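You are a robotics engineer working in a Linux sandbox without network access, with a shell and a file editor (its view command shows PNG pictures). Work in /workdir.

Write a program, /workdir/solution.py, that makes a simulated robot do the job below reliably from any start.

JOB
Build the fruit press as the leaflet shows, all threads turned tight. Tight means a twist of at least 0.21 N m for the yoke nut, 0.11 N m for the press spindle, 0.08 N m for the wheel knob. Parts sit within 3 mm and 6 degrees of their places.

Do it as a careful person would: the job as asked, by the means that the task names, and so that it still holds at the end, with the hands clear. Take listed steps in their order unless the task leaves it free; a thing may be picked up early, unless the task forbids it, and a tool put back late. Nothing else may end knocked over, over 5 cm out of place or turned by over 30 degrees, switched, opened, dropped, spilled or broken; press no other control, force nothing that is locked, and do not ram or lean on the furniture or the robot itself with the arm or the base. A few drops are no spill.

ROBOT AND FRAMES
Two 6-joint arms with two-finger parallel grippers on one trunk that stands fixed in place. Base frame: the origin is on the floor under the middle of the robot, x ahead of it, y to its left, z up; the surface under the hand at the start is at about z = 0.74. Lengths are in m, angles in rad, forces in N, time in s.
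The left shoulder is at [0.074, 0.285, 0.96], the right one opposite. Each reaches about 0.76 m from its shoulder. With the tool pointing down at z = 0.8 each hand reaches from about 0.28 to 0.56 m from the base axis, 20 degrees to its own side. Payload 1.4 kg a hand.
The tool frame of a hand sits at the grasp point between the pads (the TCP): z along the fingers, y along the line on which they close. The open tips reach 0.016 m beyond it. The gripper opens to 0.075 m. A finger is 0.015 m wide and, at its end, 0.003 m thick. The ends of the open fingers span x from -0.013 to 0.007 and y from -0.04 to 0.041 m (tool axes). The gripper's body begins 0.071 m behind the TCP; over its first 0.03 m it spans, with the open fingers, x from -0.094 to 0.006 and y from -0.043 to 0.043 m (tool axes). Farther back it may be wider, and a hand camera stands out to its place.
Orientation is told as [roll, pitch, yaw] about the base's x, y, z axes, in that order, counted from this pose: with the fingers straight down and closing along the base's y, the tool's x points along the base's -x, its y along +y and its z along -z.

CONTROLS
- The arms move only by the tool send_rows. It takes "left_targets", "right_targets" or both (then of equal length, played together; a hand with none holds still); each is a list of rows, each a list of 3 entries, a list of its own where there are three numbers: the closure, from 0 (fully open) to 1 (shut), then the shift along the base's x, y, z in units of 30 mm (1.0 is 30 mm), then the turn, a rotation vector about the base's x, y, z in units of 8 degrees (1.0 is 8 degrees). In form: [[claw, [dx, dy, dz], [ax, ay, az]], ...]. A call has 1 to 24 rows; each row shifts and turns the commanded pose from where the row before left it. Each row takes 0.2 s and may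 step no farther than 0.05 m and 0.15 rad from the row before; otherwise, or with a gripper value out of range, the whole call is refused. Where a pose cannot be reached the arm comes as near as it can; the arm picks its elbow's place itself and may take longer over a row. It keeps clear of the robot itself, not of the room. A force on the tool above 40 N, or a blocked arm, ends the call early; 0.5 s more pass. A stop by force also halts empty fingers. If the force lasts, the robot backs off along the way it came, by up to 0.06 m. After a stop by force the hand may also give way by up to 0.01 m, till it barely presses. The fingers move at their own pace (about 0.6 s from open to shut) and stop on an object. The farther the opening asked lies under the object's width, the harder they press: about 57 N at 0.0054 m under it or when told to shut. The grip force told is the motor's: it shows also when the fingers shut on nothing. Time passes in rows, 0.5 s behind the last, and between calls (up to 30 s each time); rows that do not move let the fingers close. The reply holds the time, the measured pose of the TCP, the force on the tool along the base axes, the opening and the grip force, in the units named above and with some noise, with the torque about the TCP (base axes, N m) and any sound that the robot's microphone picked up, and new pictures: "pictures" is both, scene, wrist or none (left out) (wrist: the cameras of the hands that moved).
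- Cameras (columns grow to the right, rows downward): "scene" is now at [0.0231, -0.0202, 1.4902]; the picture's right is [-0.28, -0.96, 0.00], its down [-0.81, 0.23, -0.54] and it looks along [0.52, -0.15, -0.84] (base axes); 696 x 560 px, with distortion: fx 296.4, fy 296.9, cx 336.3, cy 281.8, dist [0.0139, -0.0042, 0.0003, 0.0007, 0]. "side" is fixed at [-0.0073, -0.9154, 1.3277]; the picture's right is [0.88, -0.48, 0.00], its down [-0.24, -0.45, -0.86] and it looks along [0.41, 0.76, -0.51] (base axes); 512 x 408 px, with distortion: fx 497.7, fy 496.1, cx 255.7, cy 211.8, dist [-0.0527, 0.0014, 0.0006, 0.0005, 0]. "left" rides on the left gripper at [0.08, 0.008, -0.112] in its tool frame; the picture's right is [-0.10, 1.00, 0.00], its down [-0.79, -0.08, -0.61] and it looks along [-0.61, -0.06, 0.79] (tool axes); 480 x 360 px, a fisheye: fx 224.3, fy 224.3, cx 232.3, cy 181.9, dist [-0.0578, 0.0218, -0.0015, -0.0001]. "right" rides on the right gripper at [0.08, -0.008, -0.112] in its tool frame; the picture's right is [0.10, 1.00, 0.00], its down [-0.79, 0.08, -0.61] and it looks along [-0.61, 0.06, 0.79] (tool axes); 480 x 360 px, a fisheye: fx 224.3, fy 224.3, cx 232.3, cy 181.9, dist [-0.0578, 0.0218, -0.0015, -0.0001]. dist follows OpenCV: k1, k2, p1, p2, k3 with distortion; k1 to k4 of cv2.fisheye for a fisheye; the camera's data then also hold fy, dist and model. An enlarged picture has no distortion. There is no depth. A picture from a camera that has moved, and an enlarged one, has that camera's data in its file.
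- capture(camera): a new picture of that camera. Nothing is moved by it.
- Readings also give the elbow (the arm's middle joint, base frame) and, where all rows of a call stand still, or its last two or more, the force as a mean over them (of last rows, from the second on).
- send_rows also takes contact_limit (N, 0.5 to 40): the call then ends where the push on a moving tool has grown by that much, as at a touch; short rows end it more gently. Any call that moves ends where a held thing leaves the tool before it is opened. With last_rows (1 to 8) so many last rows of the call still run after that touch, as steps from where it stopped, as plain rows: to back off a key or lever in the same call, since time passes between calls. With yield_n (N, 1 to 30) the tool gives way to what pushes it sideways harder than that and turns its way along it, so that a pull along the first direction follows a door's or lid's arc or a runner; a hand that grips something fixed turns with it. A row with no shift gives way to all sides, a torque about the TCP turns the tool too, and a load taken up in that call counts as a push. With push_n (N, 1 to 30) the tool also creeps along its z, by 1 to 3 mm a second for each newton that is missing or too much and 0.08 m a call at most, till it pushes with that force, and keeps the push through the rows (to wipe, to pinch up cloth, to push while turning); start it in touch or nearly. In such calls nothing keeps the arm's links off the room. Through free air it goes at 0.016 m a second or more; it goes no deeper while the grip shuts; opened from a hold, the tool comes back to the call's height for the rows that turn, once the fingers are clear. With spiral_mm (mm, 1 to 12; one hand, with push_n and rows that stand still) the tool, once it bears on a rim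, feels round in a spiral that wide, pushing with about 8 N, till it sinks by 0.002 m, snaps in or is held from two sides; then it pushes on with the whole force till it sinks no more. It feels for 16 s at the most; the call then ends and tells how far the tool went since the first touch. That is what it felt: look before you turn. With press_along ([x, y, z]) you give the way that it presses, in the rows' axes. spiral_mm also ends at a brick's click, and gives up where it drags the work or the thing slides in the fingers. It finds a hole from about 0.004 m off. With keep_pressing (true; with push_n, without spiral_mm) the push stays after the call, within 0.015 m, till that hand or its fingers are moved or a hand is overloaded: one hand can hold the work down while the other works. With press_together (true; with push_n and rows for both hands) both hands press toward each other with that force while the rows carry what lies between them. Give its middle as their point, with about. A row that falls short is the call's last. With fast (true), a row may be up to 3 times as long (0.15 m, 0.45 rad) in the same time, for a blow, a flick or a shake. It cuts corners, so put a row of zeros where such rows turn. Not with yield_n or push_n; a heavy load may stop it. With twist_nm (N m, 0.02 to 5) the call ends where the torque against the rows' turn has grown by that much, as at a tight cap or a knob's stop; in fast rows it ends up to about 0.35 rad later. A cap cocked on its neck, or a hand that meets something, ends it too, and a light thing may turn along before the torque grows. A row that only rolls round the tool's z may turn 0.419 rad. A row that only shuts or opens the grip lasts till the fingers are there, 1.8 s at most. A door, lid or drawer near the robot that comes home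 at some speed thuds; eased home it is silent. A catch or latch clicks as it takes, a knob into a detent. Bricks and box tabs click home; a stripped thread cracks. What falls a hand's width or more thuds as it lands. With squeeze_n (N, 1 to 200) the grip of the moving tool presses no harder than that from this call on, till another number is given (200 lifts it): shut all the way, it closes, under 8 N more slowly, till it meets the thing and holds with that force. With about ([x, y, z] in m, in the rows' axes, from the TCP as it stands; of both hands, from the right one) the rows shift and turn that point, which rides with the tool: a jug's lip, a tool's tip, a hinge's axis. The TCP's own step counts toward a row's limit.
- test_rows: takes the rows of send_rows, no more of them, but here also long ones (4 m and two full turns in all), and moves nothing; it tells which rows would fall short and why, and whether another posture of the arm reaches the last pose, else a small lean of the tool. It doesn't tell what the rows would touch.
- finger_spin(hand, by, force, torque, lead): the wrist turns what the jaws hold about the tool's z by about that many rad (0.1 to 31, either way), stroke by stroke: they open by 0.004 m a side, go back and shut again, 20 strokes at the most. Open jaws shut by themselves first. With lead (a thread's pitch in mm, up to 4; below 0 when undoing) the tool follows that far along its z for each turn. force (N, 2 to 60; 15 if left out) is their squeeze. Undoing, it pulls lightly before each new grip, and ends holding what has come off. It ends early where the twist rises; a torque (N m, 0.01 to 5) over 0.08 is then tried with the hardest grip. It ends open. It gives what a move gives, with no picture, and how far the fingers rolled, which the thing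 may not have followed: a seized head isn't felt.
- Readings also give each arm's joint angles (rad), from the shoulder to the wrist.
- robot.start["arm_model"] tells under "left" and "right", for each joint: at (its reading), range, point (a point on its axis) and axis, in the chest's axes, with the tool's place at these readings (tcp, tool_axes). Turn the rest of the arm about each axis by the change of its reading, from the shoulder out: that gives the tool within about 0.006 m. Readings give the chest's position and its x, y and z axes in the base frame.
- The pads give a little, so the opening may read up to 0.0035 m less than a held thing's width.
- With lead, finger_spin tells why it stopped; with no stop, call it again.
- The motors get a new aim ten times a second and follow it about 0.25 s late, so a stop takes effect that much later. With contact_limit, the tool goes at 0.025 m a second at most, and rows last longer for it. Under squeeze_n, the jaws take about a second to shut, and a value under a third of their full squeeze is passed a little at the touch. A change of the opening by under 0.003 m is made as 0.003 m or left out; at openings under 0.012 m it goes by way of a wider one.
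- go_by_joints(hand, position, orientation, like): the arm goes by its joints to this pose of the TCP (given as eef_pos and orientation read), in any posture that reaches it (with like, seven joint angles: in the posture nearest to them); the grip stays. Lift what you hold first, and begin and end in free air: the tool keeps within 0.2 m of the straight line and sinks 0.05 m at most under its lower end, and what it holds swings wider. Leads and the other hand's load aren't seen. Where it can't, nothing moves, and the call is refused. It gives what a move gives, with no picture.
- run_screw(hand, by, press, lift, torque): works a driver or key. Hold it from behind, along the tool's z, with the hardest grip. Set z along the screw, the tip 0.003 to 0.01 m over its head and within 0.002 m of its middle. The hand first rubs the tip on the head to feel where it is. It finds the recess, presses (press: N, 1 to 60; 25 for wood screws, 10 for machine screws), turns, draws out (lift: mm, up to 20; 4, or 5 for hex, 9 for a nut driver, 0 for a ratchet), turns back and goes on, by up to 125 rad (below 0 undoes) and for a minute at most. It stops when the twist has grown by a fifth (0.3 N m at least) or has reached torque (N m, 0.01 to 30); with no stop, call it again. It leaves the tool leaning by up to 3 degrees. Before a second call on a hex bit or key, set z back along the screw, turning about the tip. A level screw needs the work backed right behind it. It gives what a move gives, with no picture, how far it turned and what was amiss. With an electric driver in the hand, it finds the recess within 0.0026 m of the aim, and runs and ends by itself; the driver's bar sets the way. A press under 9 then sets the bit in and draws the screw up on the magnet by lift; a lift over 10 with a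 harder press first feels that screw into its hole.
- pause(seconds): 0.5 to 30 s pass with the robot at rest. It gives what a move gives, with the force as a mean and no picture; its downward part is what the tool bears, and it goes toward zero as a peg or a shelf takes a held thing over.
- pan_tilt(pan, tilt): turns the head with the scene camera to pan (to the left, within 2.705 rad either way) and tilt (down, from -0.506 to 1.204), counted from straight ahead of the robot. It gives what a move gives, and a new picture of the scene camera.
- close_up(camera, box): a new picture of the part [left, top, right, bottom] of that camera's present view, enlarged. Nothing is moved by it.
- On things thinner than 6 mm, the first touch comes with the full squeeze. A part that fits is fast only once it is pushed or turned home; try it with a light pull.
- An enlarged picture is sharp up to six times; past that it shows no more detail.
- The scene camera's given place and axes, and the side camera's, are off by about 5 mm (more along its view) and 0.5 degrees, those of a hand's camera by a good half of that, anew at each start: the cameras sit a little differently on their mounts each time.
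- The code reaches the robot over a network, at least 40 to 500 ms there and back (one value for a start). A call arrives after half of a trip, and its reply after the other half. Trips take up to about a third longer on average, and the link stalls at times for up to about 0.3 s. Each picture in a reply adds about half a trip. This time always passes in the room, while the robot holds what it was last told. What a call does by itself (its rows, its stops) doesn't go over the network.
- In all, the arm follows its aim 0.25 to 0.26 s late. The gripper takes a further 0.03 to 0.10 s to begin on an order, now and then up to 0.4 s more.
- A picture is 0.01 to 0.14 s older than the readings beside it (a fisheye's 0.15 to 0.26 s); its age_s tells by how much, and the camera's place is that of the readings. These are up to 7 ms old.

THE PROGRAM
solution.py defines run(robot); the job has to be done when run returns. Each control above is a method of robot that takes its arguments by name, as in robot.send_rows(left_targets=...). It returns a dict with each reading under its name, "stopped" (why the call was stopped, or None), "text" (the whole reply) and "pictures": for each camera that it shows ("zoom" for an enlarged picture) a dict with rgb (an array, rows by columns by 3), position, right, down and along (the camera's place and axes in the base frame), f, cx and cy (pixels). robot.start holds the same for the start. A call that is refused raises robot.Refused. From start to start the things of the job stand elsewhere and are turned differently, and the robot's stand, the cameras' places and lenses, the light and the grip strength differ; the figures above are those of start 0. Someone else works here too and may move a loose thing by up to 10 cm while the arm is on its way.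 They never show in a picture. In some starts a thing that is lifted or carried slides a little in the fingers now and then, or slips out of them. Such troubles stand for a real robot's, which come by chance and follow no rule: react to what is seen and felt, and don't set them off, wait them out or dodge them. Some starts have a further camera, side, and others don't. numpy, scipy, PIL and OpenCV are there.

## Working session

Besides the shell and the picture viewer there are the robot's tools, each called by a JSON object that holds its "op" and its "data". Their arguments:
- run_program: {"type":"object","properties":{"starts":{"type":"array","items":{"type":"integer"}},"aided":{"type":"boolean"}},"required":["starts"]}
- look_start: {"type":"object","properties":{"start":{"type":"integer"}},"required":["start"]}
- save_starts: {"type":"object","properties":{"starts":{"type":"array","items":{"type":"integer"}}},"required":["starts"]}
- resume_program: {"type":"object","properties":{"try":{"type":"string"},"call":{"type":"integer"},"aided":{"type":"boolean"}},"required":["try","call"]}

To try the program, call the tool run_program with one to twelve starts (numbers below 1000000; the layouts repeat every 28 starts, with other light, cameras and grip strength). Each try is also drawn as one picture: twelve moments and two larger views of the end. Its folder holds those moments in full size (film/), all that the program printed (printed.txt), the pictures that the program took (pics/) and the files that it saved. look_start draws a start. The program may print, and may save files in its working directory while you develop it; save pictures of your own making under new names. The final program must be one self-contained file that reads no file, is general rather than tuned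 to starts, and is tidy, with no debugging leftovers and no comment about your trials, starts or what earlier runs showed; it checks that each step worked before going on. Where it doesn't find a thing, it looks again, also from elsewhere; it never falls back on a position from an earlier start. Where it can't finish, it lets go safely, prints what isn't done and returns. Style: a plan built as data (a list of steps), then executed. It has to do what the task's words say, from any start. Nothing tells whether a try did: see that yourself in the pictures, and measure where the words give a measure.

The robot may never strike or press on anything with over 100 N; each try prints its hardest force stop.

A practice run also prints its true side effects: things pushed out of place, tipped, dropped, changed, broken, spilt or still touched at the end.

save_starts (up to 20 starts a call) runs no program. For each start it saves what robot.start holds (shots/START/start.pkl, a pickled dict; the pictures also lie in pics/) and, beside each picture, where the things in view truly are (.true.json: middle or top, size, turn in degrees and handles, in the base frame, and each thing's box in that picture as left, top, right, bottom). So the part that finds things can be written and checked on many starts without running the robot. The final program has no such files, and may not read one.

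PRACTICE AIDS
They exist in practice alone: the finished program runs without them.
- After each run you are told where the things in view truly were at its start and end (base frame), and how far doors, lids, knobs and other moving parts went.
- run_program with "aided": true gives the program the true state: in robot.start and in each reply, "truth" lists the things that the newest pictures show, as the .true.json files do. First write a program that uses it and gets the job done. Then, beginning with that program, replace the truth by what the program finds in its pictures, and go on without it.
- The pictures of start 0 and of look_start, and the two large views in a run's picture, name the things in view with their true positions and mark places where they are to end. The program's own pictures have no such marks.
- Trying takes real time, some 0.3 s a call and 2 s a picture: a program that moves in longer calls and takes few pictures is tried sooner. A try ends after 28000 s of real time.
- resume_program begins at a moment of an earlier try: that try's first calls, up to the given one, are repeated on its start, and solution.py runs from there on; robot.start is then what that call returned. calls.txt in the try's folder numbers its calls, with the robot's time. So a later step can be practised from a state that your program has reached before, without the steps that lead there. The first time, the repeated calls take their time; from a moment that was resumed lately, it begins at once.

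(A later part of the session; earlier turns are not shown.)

```bash
cd /workdir/dev; export OMP_NUM_THREADS=1 OPENBLAS_NUM_THREADS=1; (for d in 008_start10 008_start11 011_start12 011_start13 011_start14; do python3 s2.py $d; done > /tmp/sa.txt 2>&1 &  for d in 011_start15 011_start16 011_start17 011_start18 011_start19; do python3 s2.py $d; done > /tmp/sb.txt 2>&1; wait); cat /tmp/sa.txt /tmp/sb.txt | cut -c1-200; free -m
```

```text
10 16 missing [] base87 rack85 siev76 hoop84 bloc90 yoke93 hold91 whee69 cap83 nut83 nut79 knob83 spin58 err 10.0
11 15 missing [] base88 rack86 siev77 hoop84 bloc92 yoke91 hold88 whee73 cap94 nut83 nut85 knob86 spin51 err 11.0
12 24 missing ['hand wheel'] base88 rack88 siev79 hoop82 bloc89 yoke90 hold90 cap92 nut81 nut78 knob87 spin50 err 8.0
13 21 missing [] base88 rack85 siev81 hoop87 bloc91 yoke93 hold89 whee75 cap91 nut81 nut79 knob85 spin55 err 10.0
14 18 missing [] base84 rack87 siev70 hoop85 bloc93 yoke92 hold90 whee70 cap90 nut83 nut83 knob87 spin54 err 10.0
15 22 missing [] base86 rack84 siev80 hoop83 bloc92 yoke92 hold88 whee70 cap90 nut80 nut81 knob83 spin47 err 10.0
16 18 missing [] base88 rack87 siev75 hoop84 bloc92 yoke91 hold85 whee72 cap90 nut85 nut86 knob88 spin46 err 11.0
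17 22 missing [] base87 rack85 siev77 hoop81 bloc91 yoke92 hold90 whee75 cap87 nut77 nut79 knob84 spin52 err 10.0
18 20 missing [] base87 rack85 siev79 hoop76 bloc90 yoke92 hold89 whee76 cap91 nut83 nut78 knob84 spin56 err 10.0
19 17 missing [] base88 rack86 siev73 hoop87 bloc93 yoke95 hold86 whee74 cap90 nut83 nut80 knob87 spin54 err 10.0
               total        used        free      shared  buff/cache   available
Mem:            3984         367        3427          13         418        3617
Swap:              0           0           0
```

```bash
cd /workdir; cat src/j_job.py
```

```text
# ---------------------------------------------------------------- doing the steps

class Missing(Failed):
    """A thing is not where it was thought to be."""

    def __init__(self, thing):
        super().__init__(f'the {thing.name} is not where it was')
        self.thing = thing


class Job:
    PARKED = {'left': np.array([-0.35, -0.3, 0.97, 1.37, 0, 0]), 'right': np.array([0, -0.3, 0.97, 1.37, 0, 0])}
    HOLD_DOUBTS = (doubt((1.5, 0.5, 0.3), (1, 2, 1)), doubt((1.5, 0.7, 3), (2, 6, 2)))      # as taken; after a slide
    HOVER, PRESS, TUG, MOST_MISHAPS = 5 * MM, 3 * MM, 12 * MM, 6
    TORQUE_MARGIN, WRIST_FRICTION = 1.5, 0.1
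    PROBES = [(0, 0), (0, 0)] + [radius * heading(2.4 * k)[:2] for k, radius in enumerate(np.sqrt(np.linspace(0.5, 6, 22)))]

    def __init__(self, robot):
        self.world, self.arms = World(), [Arm(robot, hand) for hand in HANDS]
        self.head, self.planner = Head(robot, self.world), Planner(self.world, self.arms)
        self.base_near, self.base_moves = False, 0

    # ---- getting about

    def go(self, arm, T, opening, exact):
        for _ in range(4):
            with contextlib.suppress(FellShort):
                if route := self.planner.route(arm, T, opening):
                    up, across, down = route
                    if up:
                        arm.follow(up)
                    if opening:
                        arm.set_opening(opening)
                    arm.way_out = down[0]
                    return arm.arrive(across + down[:-1], T) if exact else arm.follow(across + down, exact=False)
                if arm.way_out is None:
                    break
                arm.back_out()
        raise Failed(f'the {arm.hand} arm finds no clear way')

    def travel(self, arm, T, opening=None):
        for other in self.arms:
            if other is not arm:
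                self.park(other)
        self.go(arm, T, opening, True)

    def park(self, arm):
        if not arm.parked:
            self.go(arm, arm.calibration.pose_at(self.PARKED[arm.hand]), None, False)
            arm.parked = True

    # ---- looking

    def look(self, arm, wanted=(), points=None, half=100):
        """Takes a picture with the hand's camera and learns from it where the hand, its load and the things are."""
        view = arm.picture(points, half)
        camera = arm.calibration.freedom(arm.motors, arm.sides)
        view.pose, view.screens = arm.pose @ arm.mount, arm.screens()
        if arm.held:
            self.find_load(arm, view)
            view.screens.append(Item(arm.held.kind.shape, arm.pose @ arm.hold, rides=True))
        fit = self.world.fit(view, camera, wanted)
        if fit:
            mine = fit.columns[camera]
            arm.calibration.learn(arm.sides, camera, fit.amounts[mine], fit.covariance[mine, mine])
            moved, view.pose = arm.pose @ arm.mount @ inv(view.pose), arm.pose @ arm.mount
            for item in view.screens:
                item.pose = moved @ item.pose
        return view

    def find_load(self, arm, view):
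        """Measures how the thing in the hand lies there."""
        if arm.emptied:
            raise Blocked(f'the {arm.held.name} has slipped out of the {arm.hand} hand')
        kind, bar = arm.held.kind, 0.0
        pivot = arm.pose @ pose(PAD, ry(np.arctan2(arm.hold[0, 2], arm.hold[2, 2])))
        sight_line = apply(inv(pivot), view.pose[:3, 3])
        ways = np.eye(6)                # it shifts across the line of sight, along the closing line, and downward
        ways[:3, 0], ways[:3, 2] = np.cross([0, 1, 0], sight_line) / norm(sight_line), pivot[2, :3] * [1, 0, 1]
        for slid, hold in enumerate((arm.first_hold, arm.hold)):
            spread = (ways * self.HOLD_DOUBTS[slid])[:, :5 if kind is STAVE else 6]
            item = Item(kind.shape, arm.pose @ hold, (Freedom(pivot, spread),))
            fit = Fit(view, [item], None, view.screens)
            in_view = fit.count()
            fit.search()
            if item.fits and item.weakest > bar and item.seen > 0.75 * in_view and np.abs(fit.amounts).max() < 3.3:
                arm.hold = inv(arm.pose) @ fit.pose_of(item)
                arm.first_hold = arm.hold if slid else arm.first_hold
                if item.weakest > 0.58:
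                    return
            bar = min(item.weakest, 0.5) + 0.12

    def sight(self, arm, thing, points):
        """A look that has to show the thing, or something that rests on it. In the rack, a stave may show faintly."""
        def shows(points, share):
            for link in thing.stack:
                link.loosen(share)
            view = self.look(arm, thing.stack, points)
            if thing.doubt[5] > 20 * DEG:
                self.world.find_turn(thing, view)
            if thing.kind.flips and thing.trace is not None and not thing.support:
                self.world.find_side(thing, view)
            return (any(other.shown for other in self.world.things if thing in other.stack)
                    or share > 1 and thing.support is self.world.rack and thing.support.shown and not thing.absent)
        if not (shows(points, 0.4) or shows(points, 1.5) or (shows(None, 3) and shows(points, 0.4))):
            raise Missing(thing)

    def calibrate(self, arm):
        """Looks at the things on the arm's side from a few places, which shows the errors of its joints."""
        if arm.calibration.looks >= 2:
            return
        near = sorted(self.world.located(), key=lambda thing: norm(thing.middle - SHOULDER[arm.hand]))
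        middle = np.mean([thing.middle for thing in near[:4] + 3 * [self.world.base] if thing.located], 0)
        for side in (0, 0.9, -0.9, 0.4, -0.4):
            T = self.planner.outlook(arm, middle, side)
            if T is not None and arm.calibration.looks < 3:
                self.travel(arm, T, 0.07)
                if not arm.mount_known:
                    arm.find_fingers()
                self.look(arm)
        if arm.calibration.looks < 2:
            raise Failed(f'the {arm.hand} camera does not show the parts')

    def prepare(self):
        for arm in self.arms:
            arm.find_fingers()
            arm.follow(np.linspace(arm.joints, self.PARKED[arm.hand], 14)[1:], exact=False)
            arm.parked = True
        self.head.survey()
        self.search()
        if not self.world.base.located:
            raise Failed('the press base cannot be found')

    def search(self, views=()):
        """Looks with the hands' cameras for what is missing: from all sides where it got lost, and then around."""
        world, views = self.world, list(views)
        traces = [thing.trace for thing in world.missing() if thing.trace is not None]
        middles = traces or [thing.middle for thing in world.located()]
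        grid = sorted((point for point in ground_grid(0.15) if point[0] > 0.15
                       and any(norm(point[:2] - middle[:2]) < 0.25 for middle in middles)),
                      key=lambda point: min([norm(point - trace) for trace in traces], default=point[0]))
        for side, point in [(side, None) for side in (0, 1.2, -1.2, 0.6) if traces] + [(0, point) for point in grid]:
            if not world.missing():
                return
            if point is None:
                point = np.r_[np.mean([thing.trace for thing in world.missing() if thing.trace is not None] or traces, 0)[:2],
                              TABLE_Z + 0.02]
            side += self.planner.whim * self.planner.chance.uniform(-0.3, 0.3)
            arm = next((arm for arm in sorted(self.arms, key=lambda arm: norm(point - SHOULDER[arm.hand]))
                        if self.planner.outlook(arm, point, side) is not None), None)
            if arm:
                with contextlib.suppress(Failed):
                    self.calibrate(arm)
                    self.travel(arm, self.planner.outlook(arm, point, side), 0.07)
                    self.look(arm)
                    views.append(self.look(arm, (), point[None], 135))
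                    world.find_missing(views[:1] + views[1:][-3:])

    def find_again(self, suspect=None):
        """Checks the loose things and the one that a hand has missed, and looks for all that are not where they were.

        One that shows nowhere else is taken to be in its place still, unless it may have fallen over."""
        for arm in self.arms:
            self.park(arm)
        view, gone = self.head.check(suspect.stack if suspect else ())
        gone |= {suspect} if suspect and suspect.astray else set()
        before = [(thing, thing.support, thing.local) for thing in gone if not thing.astray]
        for thing, middle in [(thing, thing.middle) for thing in gone]:
            thing.lose(middle)
        self.world.find_missing([view])
        self.search([view])
        for thing, support, local in before:
            if thing.local is None and not (support is self.world.rack and thing.absent):
                thing.support, thing.local, thing.astray = support, local, False

    # ---- taking and putting

    def close_in(self, thing, grasp):
        """Brings the open fingers to a thing; gives the pose aimed at, or None where what it sees calls for a new plan."""
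        arm, hold = grasp.arm, inv(grasp.pose) @ thing.pose
        if arm.calibration.looks < 2:
            self.calibrate(arm)
            return None

        def over(height):
            return raised(thing.pose @ inv(hold), height)
        terrain = self.world.terrain()
        high = self.planner.headroom(arm, over(0), grasp.opening, terrain)
        wide, narrow = (self.planner.rise(apply(over(0), hand_clouds(grasp.opening)[0]), terrain, margin) for margin in (15, 6))
        low = min(wide - 5 * MM, max(high, narrow))
        self.travel(arm, over(max(low, high)), grasp.opening)
        self.look(arm)
        for _ in range(3):
            self.sight(arm, thing, np.vstack([apply(thing.pose, thing.kind.shape.skin[::5]), arm.pose[:3, 3]]))
            change = twist_of(inv(grasp.pose) @ over(0))
            if norm(change[:3]) > 15 * MM or norm(change[3:]) > 7 * DEG or joint_room(arm.joints_for(over(0))) < -0.01:
                return None
            miss = arm.miss(over(low))
            arm.settle(over(low), 0.3 * grasp.gap)
            if miss < 2 * grasp.gap:
                break
        arm.follow(arm.straight(over(0), 8 * MM), still=1)
        arm.resume(0.5)
        arm.settle(over(0), 3 * MM)
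        if arm.miss(over(0)) > 4.5 * MM:
            raise Blocked(f'the fingers do not get around the {thing.name}')
        return over(0)

    def reach_for(self, thing, grasp):
        """Shuts the fingers on a thing; gives its pose in the hand, or None as close_in does."""
        arm, T = grasp.arm, self.close_in(thing, grasp)
        if T is None:
            return None
        arm.jaws(0)
        aside = apply(inv(arm.pose) @ T, PAD) - PAD
        if not -4.5 * MM < arm.opening - grasp.width < 2.5 * MM:
            arm.jaws(grasp.opening)
            raise Missing(thing)
        return shifted(inv(T) @ thing.pose, aside * [1, 0, 1])

    def rake(self, thing, hook, shift):
        """Sets the shut fingers behind an edge of a thing and draws it over the table."""
        arm, T = hook.arm, self.close_in(thing, hook)
        if T is not None:
            arm.follow(arm.straight(shifted(T, shift), 5 * MM), lead=arm.lead_for(arm.joints, -UP), still=1)
            moved = (arm.pose[:3, 3] - T[:3, 3]) * [1, 1, 0]
            thing.put(shifted(thing.pose, moved * (1 - hook.gap / norm(shift))), None, ON_TABLE)
            thing.loosen(3)
            self.let_go(thing, hook)

    def caught(self, arm, T):
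        """Whether something holds the load, with the hand at T, against a light tug each way along the line of sight."""
        for side, leeway in ((-1, 0.6), (1, 0.6), (0, 0.4)):
            arm.follow(arm.straight(shifted(T, side * self.TUG * heading(yaw_of(T))), 4 * MM), still=1)
            if norm(arm.pose[:2, 3] - T[:2, 3]) > leeway * self.TUG:
                return False
        return True

    def put(self, thing, move):
        """Sets the thing in the hand down in its place, feeling it through each gate on the way, and lets go."""
        arm, grasp, place, shape = move.give.arm, move.give, move.place, thing.kind.shape
        rise = self.planner.rise(apply(place.entry, shape.skin), self.world.terrain())
        gates = [(gate, play) for gate, play in place.gates if gate < rise] or [(0, 5 * MM)]
        deepest = max(7 * MM, 0.14 * norm(shape.skin[:, :2], axis=1).max())

        def over(height, aside=(0, 0)):
            return self.planner.holding(arm, shifted(place.entry @ move.fold, np.r_[aside, height]), grasp)

        def height():
            return (arm.pose @ arm.hold)[2, 3] - place.entry[2, 3]

        def look(height):
            points = apply(place.entry @ move.fold, shape.skin[::5])
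            points = np.vstack([points + UP * height, points, apply(arm.pose @ arm.hold, shape.skin[::5])])
            points = np.vstack([points[points[:, 2] < points[:, 2].min() + height + 0.03], arm.pose[:3, 3]])
            if place.support:
                self.sight(arm, place.support.stack[0], points)
            else:
                self.look(arm, (), points)

        def enter(gate, play):
            depth = min(deepest, gate + self.PRESS)
            for attempt, probe in enumerate(self.PROBES):
                aside = np.array(probe) * min(play, 1.2 * MM)
                if attempt % 3 == 0 and (play < 3 * MM or attempt):
                    arm.settle(over(gate + self.HOVER), 2 * MM)
                    look(gate + self.HOVER)
                arm.come_down(over(gate - depth, aside), depth + 9 * MM)
                if gate < 2 * MM or height() < gate - min(depth - 3.5 * MM, gate / 2):
                    return aside
            raise Failed(f'the {thing.name} does not go in')

        def centre():
            for attempt in range(4):
                if attempt % 2 == 0:
                    look(0)
                off = ((arm.pose @ arm.hold) - place.entry)[:3, 3] * [1, 1, 0]
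                if norm(off) < 0.8 * MM:
                    return
                arm.follow(arm.straight(shifted(arm.calibration.pose_at(arm.target), -off * min(0.8, 2 * MM / norm(off)))), still=1)

        top = gates[0][0] + self.HOVER
        high = max(top, self.planner.headroom(arm, over(0), arm.opening, self.world.terrain()))
        self.travel(arm, over(high))
        for attempt in range(4):
            look(height())
            aside = [enter(gate, play) for gate, play in gates][-1]
            for press in (self.PRESS, 3 * self.PRESS):
                if height() > MM or press == self.PRESS:
                    arm.follow(arm.straight(over(-press, aside), 4 * MM), still=1)
            is_down = height() < (9 if not place.support else 7 if attempt and not place.thread else 2.5) * MM
            if is_down and (not place.thread or gates[0][0] > 0.01 or self.caught(arm, over(-self.PRESS, aside))):
                break
            arm.lift(top + self.HOVER + 3 * self.PRESS, 5 * MM)
        else:
            raise Failed(f'the {thing.name} does not go all the way down')
        if place.support and gates[-1][1] > 1.3 * MM:
            centre()
        T = turned_about(place.entry @ move.fold, place.entry[:3, 3], yaw_of(arm.pose @ arm.hold @ inv(place.entry @ move.fold))
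                         ) if place.thread else place.pose @ move.fold
        thing.put(T, place.support, place.slack)
        thing.astray = False
        if thing.kind is SPINDLE and not grasp.firm:
            thing.forget_turn()
        hold, arm.held = arm.hold, None
        if place.thread and tilt_of(grasp.pose) < 25 * DEG:
            self.tighten(thing, place, grasp, T @ inv(hold))
        else:
            self.let_go(thing, grasp)

    def tighten(self, thing, place, grasp, start):
        try:
            self.screw(thing, place, grasp, start)
        finally:
            self.let_go(thing, grasp)

    def screw(self, thing, place, grasp, start):
        """Turns a thing down its thread till it is tight. The hand holds it at start, and turns back between strokes."""
        arm, thread, axis, first = grasp.arm, place.thread, place.pose[:3, 3], thing.pose
        sweep, travel, flat = self.planner.sweep(arm, start, axis, -1), first[2, 3] - axis[2], np.pi / 3
        angle = behind = 0.0        # how far the hand is turned, and how much farther the thing is

        def sunk(angle):
            return np.clip((angle + behind - np.pi) / (2 * np.pi) * thread.pitch, 0, max(travel, 0))

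        def hand_at(angle, lift=0.0):
            return raised(turned_about(start, axis, -angle), lift - sunk(angle))

        def arc(to, step, lift):
            angles = np.linspace(angle, to, int(abs(to - angle) / step) + 2)[1:]
            return list(arm.joints_for(np.array([hand_at(between, lift) for between in angles])))

        snug = False
        while behind < (travel / thread.pitch + 4) * 2 * np.pi:
            before, free = angle, behind > 0 and travel - sunk(sweep) > thread.pitch + MM
            path = arc(min(sweep, angle + 0.5), 0.05, 0) if snug else arc(
                sweep, 0.41 if free else 0.145, -self.PRESS * (behind < 2 * np.pi))
            try:
                arm.follow(path, exact=False, jaws=0, fast=bool(free),
                           twist_nm=self.TORQUE_MARGIN * thread.torque + self.WRIST_FRICTION)
                stopped = False
            except Blocked:
                stopped = True
            angle = wrap(yaw_of(start @ inv(arm.pose)) - np.pi / 2) + np.pi / 2
            thing.put(raised(turned_about(first, axis, -angle - behind), -sunk(angle)), place.support, place.slack)
            if arm.opening < grasp.width - 5 * MM:
                raise Blocked(f'the fingers have lost the {thing.name}')
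            if snug and stopped and angle - before < 0.3:
                thing.tight = True
                thing.forget_turn()
                return
            snug, back = stopped, flat * ((angle + 0.15) // flat)
            if back > 0 and angle > sweep - 0.5:
                start = raised(start, grasp.pose[2, 3] - start[2, 3])
                path = arc(angle - back, 0.41, 6 * MM)
                angle, behind = angle - back, behind + back
                arm.follow([*path[:-1], *arm.descent(hand_at(angle), 6 * MM)], exact=False, jaws=grasp.opening, fast=True, still=1)
                arm.settle(hand_at(angle), 3 * MM)
        raise Failed(f'the {thing.name} does not get tight')

    def let_go(self, thing, grasp):
        """Opens the hand, lifts it off the thing and looks at that."""
        arm = grasp.arm
        arm.relax()
        arm.jaws(grasp.opening)
        arm.lift(self.planner.rise(apply(arm.pose, hand_clouds(arm.opening)[0]), self.world.terrain(), 15))
        self.sight(arm, thing, apply(thing.pose, thing.kind.shape.skin[::5]))

    def carry(self, thing, move):
        """Makes a move. Where the thing cannot be put in its place, it goes back to where it came from."""
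        arm, width = move.take.arm, move.take.width
        hold = self.reach_for(thing, move.take)
        if hold is None:
            return
        origin = next((home for home in self.world.homes(thing) if self.sits(thing, home)), Place(thing.support, thing.local))
        arm.held, arm.held_width, arm.hold, arm.first_hold, thing.local = thing, width, hold, hold, None
        thing.bound, thing.tight = move.place, False
        try:
            self.put(thing, move)
        except Failed:
            if arm.held and not arm.emptied and tilt_of(origin.pose) < 5 * DEG:
                self.put(thing, Move(move.take, move.take, origin, 0))
            raise

    def go_on_screwing(self, thing, place):
        grasp = self.planner.turning_grasp(thing)
        hold = self.reach_for(thing, grasp)
        if hold is not None:
            self.tighten(thing, place, grasp, thing.pose @ inv(hold))

    # ---- the base

    def bring_base_near(self):
        """One move toward having the base where the hands reach over it."""
        base, self.base_moves = self.world.base, self.base_moves + 1
        for goal, in_way in self.planner.sites() if self.base_moves < 16 else ():
            grasp = self.planner.pull(goal, in_way)
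            if grasp and not in_way:
                return self.pull(grasp, goal[:3, 3] - base.pose[:3, 3])
            way = [(BASE.shape, blend(base.pose, goal, share)) for share in np.linspace(0, 1, 7)]
            if move := grasp and self.planner.move_aside(in_way[0], way, goal[:3, 3]):
                return self.carry(in_way[0], move)
        self.base_near = True

    def pull(self, grasp, shift):
        """Drags the base by its rim, with a pull that grows till it follows."""
        arm, base = grasp.arm, self.world.base
        if self.reach_for(base, grasp) is None:
            return
        start, before, way = arm.pose, base.pose, shift / norm(shift)
        force, most, done = 4.0, 22.0, [0.0]
        while done[-1] < norm(shift) - 5 * MM and len(done) < 50 and most > 8:
            aim = min(done[-1] + 0.015, norm(shift))
            joints = arm.joints_for(shifted(start, way * aim))
            try:
                arm.follow([joints], lead=arm.lead_for(joints, way * force + UP * 4), still=1)
            except Blocked:
                most = force - 1.5
            moved = arm.pose[:3, 3] - start[:3, 3]
            base.put(shifted(before, moved * [1, 1, 0]), None, ON_TABLE)
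            done.append(moved @ way)
            force = min(most, force + (aim - done[-1] - 2 * MM) * 130)
            if moved[2] > 3.5 * MM or force == most and done[-1] < done[-5:][0] + 3 * MM:
                break
        base.loosen(2)
        self.let_go(base, grasp)
        if (base.pose - before)[:3, 3] @ way < min(0.3 * norm(shift), 0.02):
            raise Blocked('the press base does not follow')

    # ---- the steps

    def sits(self, thing, place):
        if not thing.located or thing.support is not place.support:
            return False
        off = inv(place.local) @ thing.local
        askew = abs(wrap(yaw_of(off), 2 * np.pi / thing.kind.folds)) if thing.kind.looks and not place.thread else 0
        return norm(off[:3, 3] * [1, 1, 0.7 if place.thread else 1]) < 2.8 * MM and max(tilt_of(off), askew) < 5.5 * DEG

    @staticmethod
    def on_thread(thing, place):
        if not (place.thread and thing.support is place.support):
            return False
        off = inv(place.local) @ thing.local
        return norm(off[:2, 3]) < 4 * MM and off[2, 3] < place.thread.travel + 2 * MM

    def left(self, step):
        """The things of a step that are not yet as it wants them."""
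        if not step.places:
            return [] if self.base_near else step.things
        return [thing for thing in step.things
                if not any(self.sits(thing, place) and (thing.tight or not place.thread) for place in step.places)]

    def advance(self, thing, step):
        """Makes the next move that brings a thing on."""
        if not thing.located:
            raise Missing(thing)
        free = [place for place in step.places if not any(
            self.sits(other, place) or self.on_thread(other, place) for other in step.things if other is not thing)]
        started = [place for place in free if self.on_thread(thing, place)]
        rivals = [other for other in self.left(step) if other.located and other is not thing and not other.astray
                  and not any(self.on_thread(other, place) for place in step.places)]
        if not step.places:
            self.bring_base_near()
        elif started:
            self.go_on_screwing(thing, started[0])
        elif move := self.planner.move(thing, free, rivals):
            self.carry(thing, move)
        else:
            self.rake(thing, *self.planner.rake(thing))

    def empty_hands(self):
        """Lowers what a hand still holds onto whatever is under it, and lets go."""
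        for arm in self.arms:
            if arm.held:
                thing, terrain = arm.held, self.world.terrain()
                if not arm.emptied:
                    with contextlib.suppress(Failed):
                        drop = terrain.above(apply(arm.pose, arm.cloud()), 1).min()
                        arm.follow(arm.straight(raised(arm.pose, -max(drop, 0)), 8 * MM), still=1)
                thing.lose(apply(arm.pose @ arm.hold, thing.kind.shape.centre))
                arm.held = None
                arm.relax()
                arm.jaws(arm.held_width + 8 * MM)
                arm.lift(0.04)

    def recover(self, mishap):
        """Gets the hands empty and finds out where the things are that the mishap has put in doubt."""
        self.empty_hands()
        if isinstance(mishap, Missing) and mishap.thing.located:
            self.find_again(mishap.thing)
        elif isinstance(mishap, Missing):
            self.world.suspect_elsewhere(mishap.thing.stack[0])
            self.find_again()
        elif any(thing.trace is not None for thing in self.world.missing()):
            self.find_again()

    def do(self, step):
        """Does a step, and goes on till it has seen it done. A thing that gives trouble waits for the others."""
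        order = sorted(step.things, key=lambda thing: norm(thing.middle - self.world.base.middle) if thing.located else 1)
        mishaps, mishap, thing = dict.fromkeys(order, 0), None, order[0]
        for _ in range(14 + 6 * len(order)):
            try:
                if mishap:
                    self.recover(mishap)
                mishap, left = None, self.left(step)
                if not left:
                    return
                thing = min(left, key=lambda thing: (mishaps[thing] + self.world.buried(thing), order.index(thing)))
                self.planner.whim = min(0.7 * mishaps[thing], 2.5)
                self.advance(thing, step)
            except Failed as trouble:
                print(f'Trying again: {trouble}.')
                mishap = trouble
                mishaps[thing] += 1
                self.base_near |= mishaps[thing] > 3        # it will have to do where it stands
                if mishaps[thing] > self.MOST_MISHAPS:
                    raise
        raise Failed(f'too many attempts to {step.text}')

    def retire(self):
        """Gets the hands empty and clear."""
        for action in (self.empty_hands, *(lambda arm=arm: self.park(arm) for arm in self.arms)):
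            with contextlib.suppress(Failed, self.head.robot.Refused):
                action()
```

```bash
cd /workdir; cat dev/drop.py dev/wrap.py | cut -c1-220; cat src/k_plan.py; head -c 1500 runs/041_start22/calls.txt; ls runs/041_start22 | head -40
```

```text
# dev only: lets a carried thing go after some rows, to practise finding it
from wrap import *
send0=Arm._send
def send(a,rows,**k):
    n=G.get('drop')
    if n is None or not a.held: return send0(a,rows,**k)
    if n>=len(rows): G['drop']=n-len(rows); return send0(a,rows,**k)
    G['drop']=None; c=1-(a.held_width+5*MM)/WIDEST
    try: send0(a,rows[:n]+[[c]+r[1:] for r in rows[n:n+2]]+[[1,[0,0,0],[0,0,0]]]*3,**k)
    except Blocked: pass
    a.resume(1.0); a.unladen_aim=a.aim; a.take(a.robot.pause(seconds=1)); log('NOTE dropped',a.held.name,'from',fmt((apply(a.pose@a.hold,a.held.kind.shape.centre)-UP*TABLE_Z)*1e3,0))
    raise Blocked('dropped')
Arm._send=send
def bfind(w,views):
    if w.spare is None: return
    os.makedirs('finds',exist_ok=True)
    vs=[(dict(rgb=cv2.imencode('.png',view.rgb)[1],f=view.focal[0],fy=view.focal[1],cx=view.centre[0],cy=view.centre[1],model=view.model,dist=view.dist,position=view.pose[:3,3],right=view.pose[:3,0],down=view.pose[:3,1],
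    save('',vs,f"finds/{G['n']:04d}.pkl")
hook(World,'find_missing',bfind)
def show_truth(robot,p):
    t=robot._r.capture(camera='scene').get('truth') or []; G['n']+=1
    t=sorted([x for x in t if 'centre' in x],key=lambda x:norm(np.array(x['centre'][:2])-p[:2]))[:6]
    for x in t: log('TRUTH',{k:v for k,v in x.items() if k!='box'})
import lib
from lib import *
import gzip,hashlib,traceback
KINDS={k.name:k for k in vars(lib).values() if isinstance(k,Kind)}
G=dict(n=0,job=None,fits=[],last=None,pic=0)
def log(*a):
    with open('log.txt','a') as f: print(f"[{G['n']}]",*a,file=f)
def crash():
    t=traceback.format_exc(); log(t); print(f"[{G['n']}]",t.strip().split('\n')[-1][:100])
class Proxy:
    def __init__(s,r): s._r=r; s.start=r.start; s.Refused=r.Refused
    def __getattr__(s,name):
        f=getattr(s._r,name)
        def g(**k):
            r=f(**k); G['n']+=1
            if 'left_eef_pos' not in r:
                os.makedirs('looks',exist_ok=True); p=dict(next(iter(r['pictures'].values()))); p['rgb']=cv2.imencode('.png',p['rgb'])[1]; pickle.dump(p,open(f"looks/{G['n']:04d}.pic",'wb')); return r
            G['last']=r; G['nm']=G['n']
            extra=[l for l in r.get('text','').split('\n') if not l.startswith(('left_','right_','time','chest','head')) and 'joints allow' not in l and 'stops so far' not in l and 'icture' not in l and l.strip()]
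            if extra or r.get('stopped'): log('TEXT',r.get('stopped'),' | '.join(extra)[:400])
            return r
        return g
def key(r): return hashlib.md5(repr([r['time'],list(r['left_eef_pos']),list(r['right_eef_pos'])]).encode()).hexdigest()[:12]
def save(tag,extra=None,path=None):
    job=G['job']
    for a in job.arms: a.lens.rgb=a.lens.gx=a.lens.gy=None
    class P(pickle.Pickler):
        def persistent_id(s,o): return 'robot' if isinstance(o,Proxy) else 'FALLEN' if o is FALLEN else 'ON_TABLE' if o is ON_TABLE else o.name if isinstance(o,Kind) and o.name in KINDS else None
    os.makedirs('/workdir/states',exist_ok=True); k=key(G['last'])
    if not path and G.get('n0')==G['n']: return
    with gzip.open(path or f'/workdir/states/{k}.pkl','wb',1) as f: P(f).dump((job,G['nm'],extra))
    if not path: log('STATE',tag,k,'call',G['nm'],'t',G['last']['time'])
def load(k,robot=None):
    class P(pickle.Unpickler):
        def persistent_load(s,i): return robot if i=='robot' else FALLEN if i=='FALLEN' else ON_TABLE if i=='ON_TABLE' else KINDS[i]
    with gzip.open(k if '/' in k else f'/workdir/states/{k}.pkl','rb') as f: return P(f).load()
def hook(cls,name,before=None,after=None):
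    f=getattr(cls,name)
    def g(s,*a,**k):
        if before: before(s,*a,**k)
        r=f(s,*a,**k)
        if after: after(s,r,*a,**k)
        return r
    setattr(cls,name,g)
def fmt(x,d=1): return '('+' '.join(f'{v:.{d}f}' for v in x)+')'
def ms(i): return f'{i.seen}/{i.match*100:.0f}/{i.weakest*100:.0f}'
def sent(a,r,rows,**k):
    T=a.calibration.pose_at(a.target); P=a.pose
    log(f' {a.hand[0]} rows{len(rows)} z{(P[2,3]-TABLE_Z)*1e3:.0f} lag',fmt((apply(P,PAD)-apply(T,PAD))*1e3),fmt(np.degrees(rlog(P[:3,:3]@T[:3,:3].T))),'F',fmt(a.force,0),'M',fmt(a.moment,2),f'w{a.opening*1e3:.1f}')
def refined(f,r,*a,**k):
    if f not in G['fits']: G['fits'].append(f)
def before_look(j,arm,*a,**k):
    if isinstance(arm.robot,Proxy): os.makedirs('looks',exist_ok=True); save('',(arm,a,k),f"looks/{G['n']+1:04d}.pkl")
    G['fits']=[]; G['was']=(arm.pose,arm.hold,{t:t.pose for t in j.world.located()}); G['t0']=time.process_time()
def after_look(j,view,arm,wanted=(),points=None,half=0):
    P,H,was=G['was']; ts=[t for t in j.world.things if t.sighting and t.sighting.seen>=12 and t.located]; ts=sorted(ts,key=lambda t:(t not in wanted,-t.sighting.seen))[:4]
    s=' '.join(f"{t.name.split()[-1]}:{ms(t.sighting)}"+(fmt((t.middle-apply(was[t],t.kind.shape.centre))*1e3) if t in wanted else '') for t in ts)
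    mine=[f for f in G['fits'] if f.camera is None]
    h=f" held {ms(mine[-1].items[0])} d"+fmt(twist_of(pose(-PAD)@arm.hold@inv(H)@pose(PAD))*U) if arm.held and mine else ''
    log(' LOOK',arm.hand[0],'corr',fmt((arm.pose[:3,3]-P[:3,3])*1e3),fmt(np.degrees(rlog(arm.pose[:3,:3]@P[:3,:3].T))),s+h,f"{time.process_time()-G['t0']:.1f}s")
    items=[Item(t.kind.shape,t.pose) for t in j.world.in_view(view)]+([Item(arm.held.kind.shape,arm.pose@arm.hold)] if arm.held else [])
    if items:
        F=Fit(view,items,None,arm.screens()); F._sample()
        if len(F.owner):
            px,nn,_=F._linearise(); wh,st=view.edges_across(px,nn,2.5); F.hits=(np.minimum(2*st,1)*np.exp(-.5*(wh/.9)**2)).max(1)
        os.makedirs('ov',exist_ok=True); cv2.imwrite(f"ov/{G['n']:04d}.jpg",draw(F,1.5),[1,88])
hook(Arm,'_send',after=sent); hook(Fit,'refine',after=refined); hook(Job,'look',before_look,after_look)
def bcarry(j,thing,m): log('CARRY',thing.name,m.take.arm.hand,f'tilt {np.degrees(tilt_of(m.take.pose)):.0f}/{np.degrees(tilt_of(m.give.pose)):.0f} gaps {m.take.gap*1e3:.0f}/{m.give.gap*1e3:.0f} cost {m.cost:.1f} to',m.pl
def acarry(j,r,thing,m):
    if thing.located: log('PLACED',thing.name,fmt(twist_of(inv(m.place.pose@m.fold)@thing.pose)*U))
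hook(Job,'carry',bcarry,acarry)
hook(Job,'put',lambda j,t,m:save('put',(t,m)))
hook(Job,'screw',lambda j,*a:save('screw',a),lambda j,r,t,*a:log('SCREWED',t.name,t.tight))
hook(Job,'pull',lambda j,g,s:(log('PULL',fmt(s*1e3)),save('pull')))
hook(Job,'rake',lambda j,t,g,s:(log('NOTE slide',t.name,g.arm.hand,f'{np.degrees(tilt_of(g.pose)):.0f}',fmt(t.middle*1e3,0),fmt(s*1e3)),save('slide')),lambda j,r,t,g,s:log('NOTE slid',fmt(t.middle*1e3,0)))
hook(Arm,'find_fingers',after=lambda a,r:log('fingers',a.hand,a.mount_known,fmt(a.mount[:3,3]*1e3)))
hook(Job,'find_again',lambda j,s=None:log('MISSING',s and s.name,[t.name for t in j.world.missing()]),lambda j,r,s=None:log('NOTE still missing',[t.name for t in j.world.missing()]))
hook(World,'set_at',after=lambda w,r,t,T,s:log('FOUND' if w.spare is not None else 'found',t.name,fmt(t.middle*1e3,0),f'tilt {np.degrees(tilt_of(t.pose)):.0f}',t.support and t.support.name))
hook(Job,'caught',lambda j,a,T:log('tug'),lambda j,r,a,T:log('NOTE caught',r))
hook(World,'find_side',lambda w,t,v:G.update(side=t.pose),lambda w,r,t,v:log('NOTE side',t.name,'FLIPPED' if t.pose is not G['side'] else 'same',[ms(f.items[0]) for f in G['fits'][-2:]]))
hook(Arm,'back_out',lambda a:log('NOTE back out',a.hand))
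hook(Job,'do',lambda j,s:log('STEP',s.text))
hook(Job,'recover',lambda j,m:(log('NOTE mishap',m),save('recover',str(m))))
def begin(robot):
    robot=Proxy(robot); G['last']=robot.start
    if robot.start['time']==0:
        job=G['job']=Job(robot); job.prepare(); log('missing',[t.name for t in job.world.things if not t.located]); save('prepared'); return job,None
    k=key(robot.start)
    if not os.path.exists(f'/workdir/states/{k}.pkl'):
        c=[(abs(float(l.split()[-1])-robot.start['time']),-int(f.split('/')[-2][:3]),l.split()[3]) for f in glob.glob(f'/workdir/runs/*_start{START()}/log.txt') for l in open(f) if '] STATE' in l]
        k=min(c)[2]; log('nearest state',min(c))
    job,G['n'],extra=load(k,robot); G['job']=job; G['n0']=G['nm']=G['n']
    old(job,START())
    for a in job.arms:
        m=a.motors; a.take(robot.start); log('resumed',fmt(np.degrees(a.motors-m),2))
    return job,extra

def START(): return int(os.getcwd().split('start')[-1].split('_')[0])
class Replay:
    def __init__(s,d,n): s.d,s.n=d,n
    def pic(s):
        p=pickle.load(open(f'{s.d}/looks/{s.n:04d}.pic','rb')); p['rgb']=cv2.imdecode(p['rgb'],1); s.n+=1; return p
    def capture(s,camera): return {'pictures':{camera:s.pic()}}
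    def close_up(s,**k): return {'pictures':{'zoom':s.pic()}}
def replay(d,n):
    job,_,(arm,a,k)=load(f'{d}/looks/{n:04d}.pkl',Replay(d,n)); G['job']=job; G['n']=n; old(job,int(d.split('start')[-1].split('_')[0])); return job,arm,a,k
def old(job,n):
    for a in job.arms:
        if not hasattr(a,'told_mount'):
            class R: start=pickle.load(open(f'/workdir/shots/{n}/start.pkl','rb'))
            a.told_mount=Arm(R,a.hand).told_mount; a.way_out=None
    if not hasattr(job,'base_moves'): job.base_moves=0


# ---------------------------------------------------------------- the plan

@dataclass
class Step:
    text: str
    things: list
    places: list                # each thing goes to one of these that is still free; with none, to within reach


def make_plan(world):
    """The steps of the leaflet, in its order."""
    def places(support, poses, gates_mm, thread=None):
        return [Place(support, local, tuple(np.array(gates_mm) * MM), thread) for local in poses]
    base, sieve, spindle = world.base, world.sieve, world.spindle
    pocket_depth, cap_top = SIEVE_TOP - SIEVE_FLOOR, DISH_FLOOR + SIEVE_FLOOR + BLOCK_TOP - CAP_SOCKET + CAP_HEIGHT
    pockets = places(sieve, around(10, at(STAVE_RING, z=SIEVE_FLOOR)), [(STAVE_LENGTH, 4), (pocket_depth, 1)])
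    studs = places(base, around(2, at(POST_X, z=NUT_SEAT)), [(NUT_LEAD_IN, 1.2)],
                   Thread(0.21, (STUD_TOP - NUT_LEAD_IN - NUT_SEAT) * MM, 1.5 * MM))
    spindle_thread = Thread(0.11, (POST_SHOULDER + BUSH_TOP - THREAD_FOOT - SPINDLE_LEAD_IN - cap_top) * MM, 4 * MM)
    knob_thread = Thread(0.08, (SPINDLE_TOP - KNOB_LEAD_IN - HEX_TOP - WHEEL_TOP) * MM, 1.25 * MM)
    return [
        Step('stand the base where the hands reach over it', [base], []),
        Step('lay the sieve in the dish', [sieve], places(base, [at(z=DISH_FLOOR)], [(4.1, 1.5)])),
        Step('stand the ten staves in the pockets', world.staves, pockets),
        Step('set the hoop over the staves', [world.hoop],
             places(sieve, [at(z=SIEVE_FLOOR + STAVE_LENGTH - HOOP_SKIRT)], [(HOOP_SKIRT, 1.5)])),
        Step('lower the block into the basket', [world.block],
             places(sieve, [at(z=SIEVE_FLOOR)], [(STAVE_LENGTH + 3, 3), (pocket_depth, 2.5)])),
        Step('set the cap on the block', [world.cap],
             places(world.block, [at(z=BLOCK_TOP - CAP_SOCKET)], [(CAP_SOCKET, 1)])),
        Step('lay the yoke on the posts', [world.yoke],
             places(base, [at(z=POST_SHOULDER)], [(STUD_TOP - POST_SHOULDER, 0.6)])),
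        Step('screw the two nuts tight', world.nuts, studs),
        Step('screw the spindle down tight', [spindle],
             places(base, [at(z=cap_top)], [(THREAD_FOOT + SPINDLE_LEAD_IN, 1)], spindle_thread)),
        Step('set the wheel on the spindle', [world.wheel],
             places(spindle, [at(z=HEX_TOP)], [(SPINDLE_TOP - HEX_TOP, 2.5), (SQUARE_TOP - HEX_TOP, 0.6)])),
        Step('screw the knob tight', [world.knob],
             places(spindle, [at(z=HEX_TOP + WHEEL_TOP)], [(KNOB_LEAD_IN, 1.2)], knob_thread))]


def run(robot):
    job = Job(robot)
    plan = make_plan(job.world)
    try:
        job.prepare()
        for step in plan:
            job.do(step)
            print(f'Done: {step.text}.')
    except Exception as trouble:
        print(f'Stopped: {trouble}.')
    job.retire()
    undone = [step.text for step in plan if job.left(step)]
    print('Not done: ' + '; '.join(undone) if undone else 'The press is built.')
1 0.8 s send_rows
2 1.1 s close_up
3 4.6 s send_rows
4 5.7 s send_rows
5 5.8 s close_up
6 9.4 s send_rows
7 9.6 s capture
8 10.1 s close_up
9 10.4 s close_up
10 10.7 s close_up
11 11.0 s close_up
12 11.3 s close_up
13 11.6 s close_up
14 32.5 s send_rows
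15 32.7 s capture
16 36.2 s send_rows
17 36.4 s capture
18 41.7 s send_rows
19 41.9 s capture
20 47.2 s send_rows
21 47.5 s capture
22 48.0 s close_up
23 51.2 s send_rows
24 52.9 s send_rows
25 54.5 s send_rows
26 56.0 s send_rows
27 58.3 s send_rows
28 58.5 s close_up
29 61.3 s send_rows
30 62.4 s send_rows
31 63.3 s send_rows
32 64.4 s send_rows
33 66.4 s send_rows
34 66.6 s close_up
35 69.6 s send_rows
36 72.6 s send_rows
37 72.8 s capture
38 73.3 s close_up
39 76.6 s send_rows
40 78.3 s send_rows
41 79.4 s send_rows
42 81.2 s send_rows
43 86.7 s send_rows
44 87.8 s send_rows
45 88.1 s close_up
46 91.3 s send_rows
47 92.4 s send_rows
48 93.3 s send_rows
49 94.4 s send_rows
50 96.4 s send_rows
51 96.6 s close_up
52 99.3 s send_rows
53 104.8 s send_rows
54 107.5 s send_rows
55 107.7 s capture
56 108.3 s close_up
57 111.7 s send_rows
58 113.4 s send_rows
59 114.5 s send_rows
60 115.8 s send_rows
61 116.9 s send_rows
62 118.0 s send_rows
63 119.1 s send_rows
64 120.2 s send_rows
65 121.3 s send_rows
66 122.4 s send_rows
67 123.5 s send_rows
68 124.6 s send_rows
69 125.7 s send_rows
70 126.8 s send_rows
71 127.9 s send_rows
72 129.0 s send_rows
73 130.1 s send_rows
74 131.2 s send_rows
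75 132.8 s send_rows
76 134.5 s pause
77 13calls.txt
film
film.png
finds
log.txt
looks
ov
pics
printed.txt
solution.py
```

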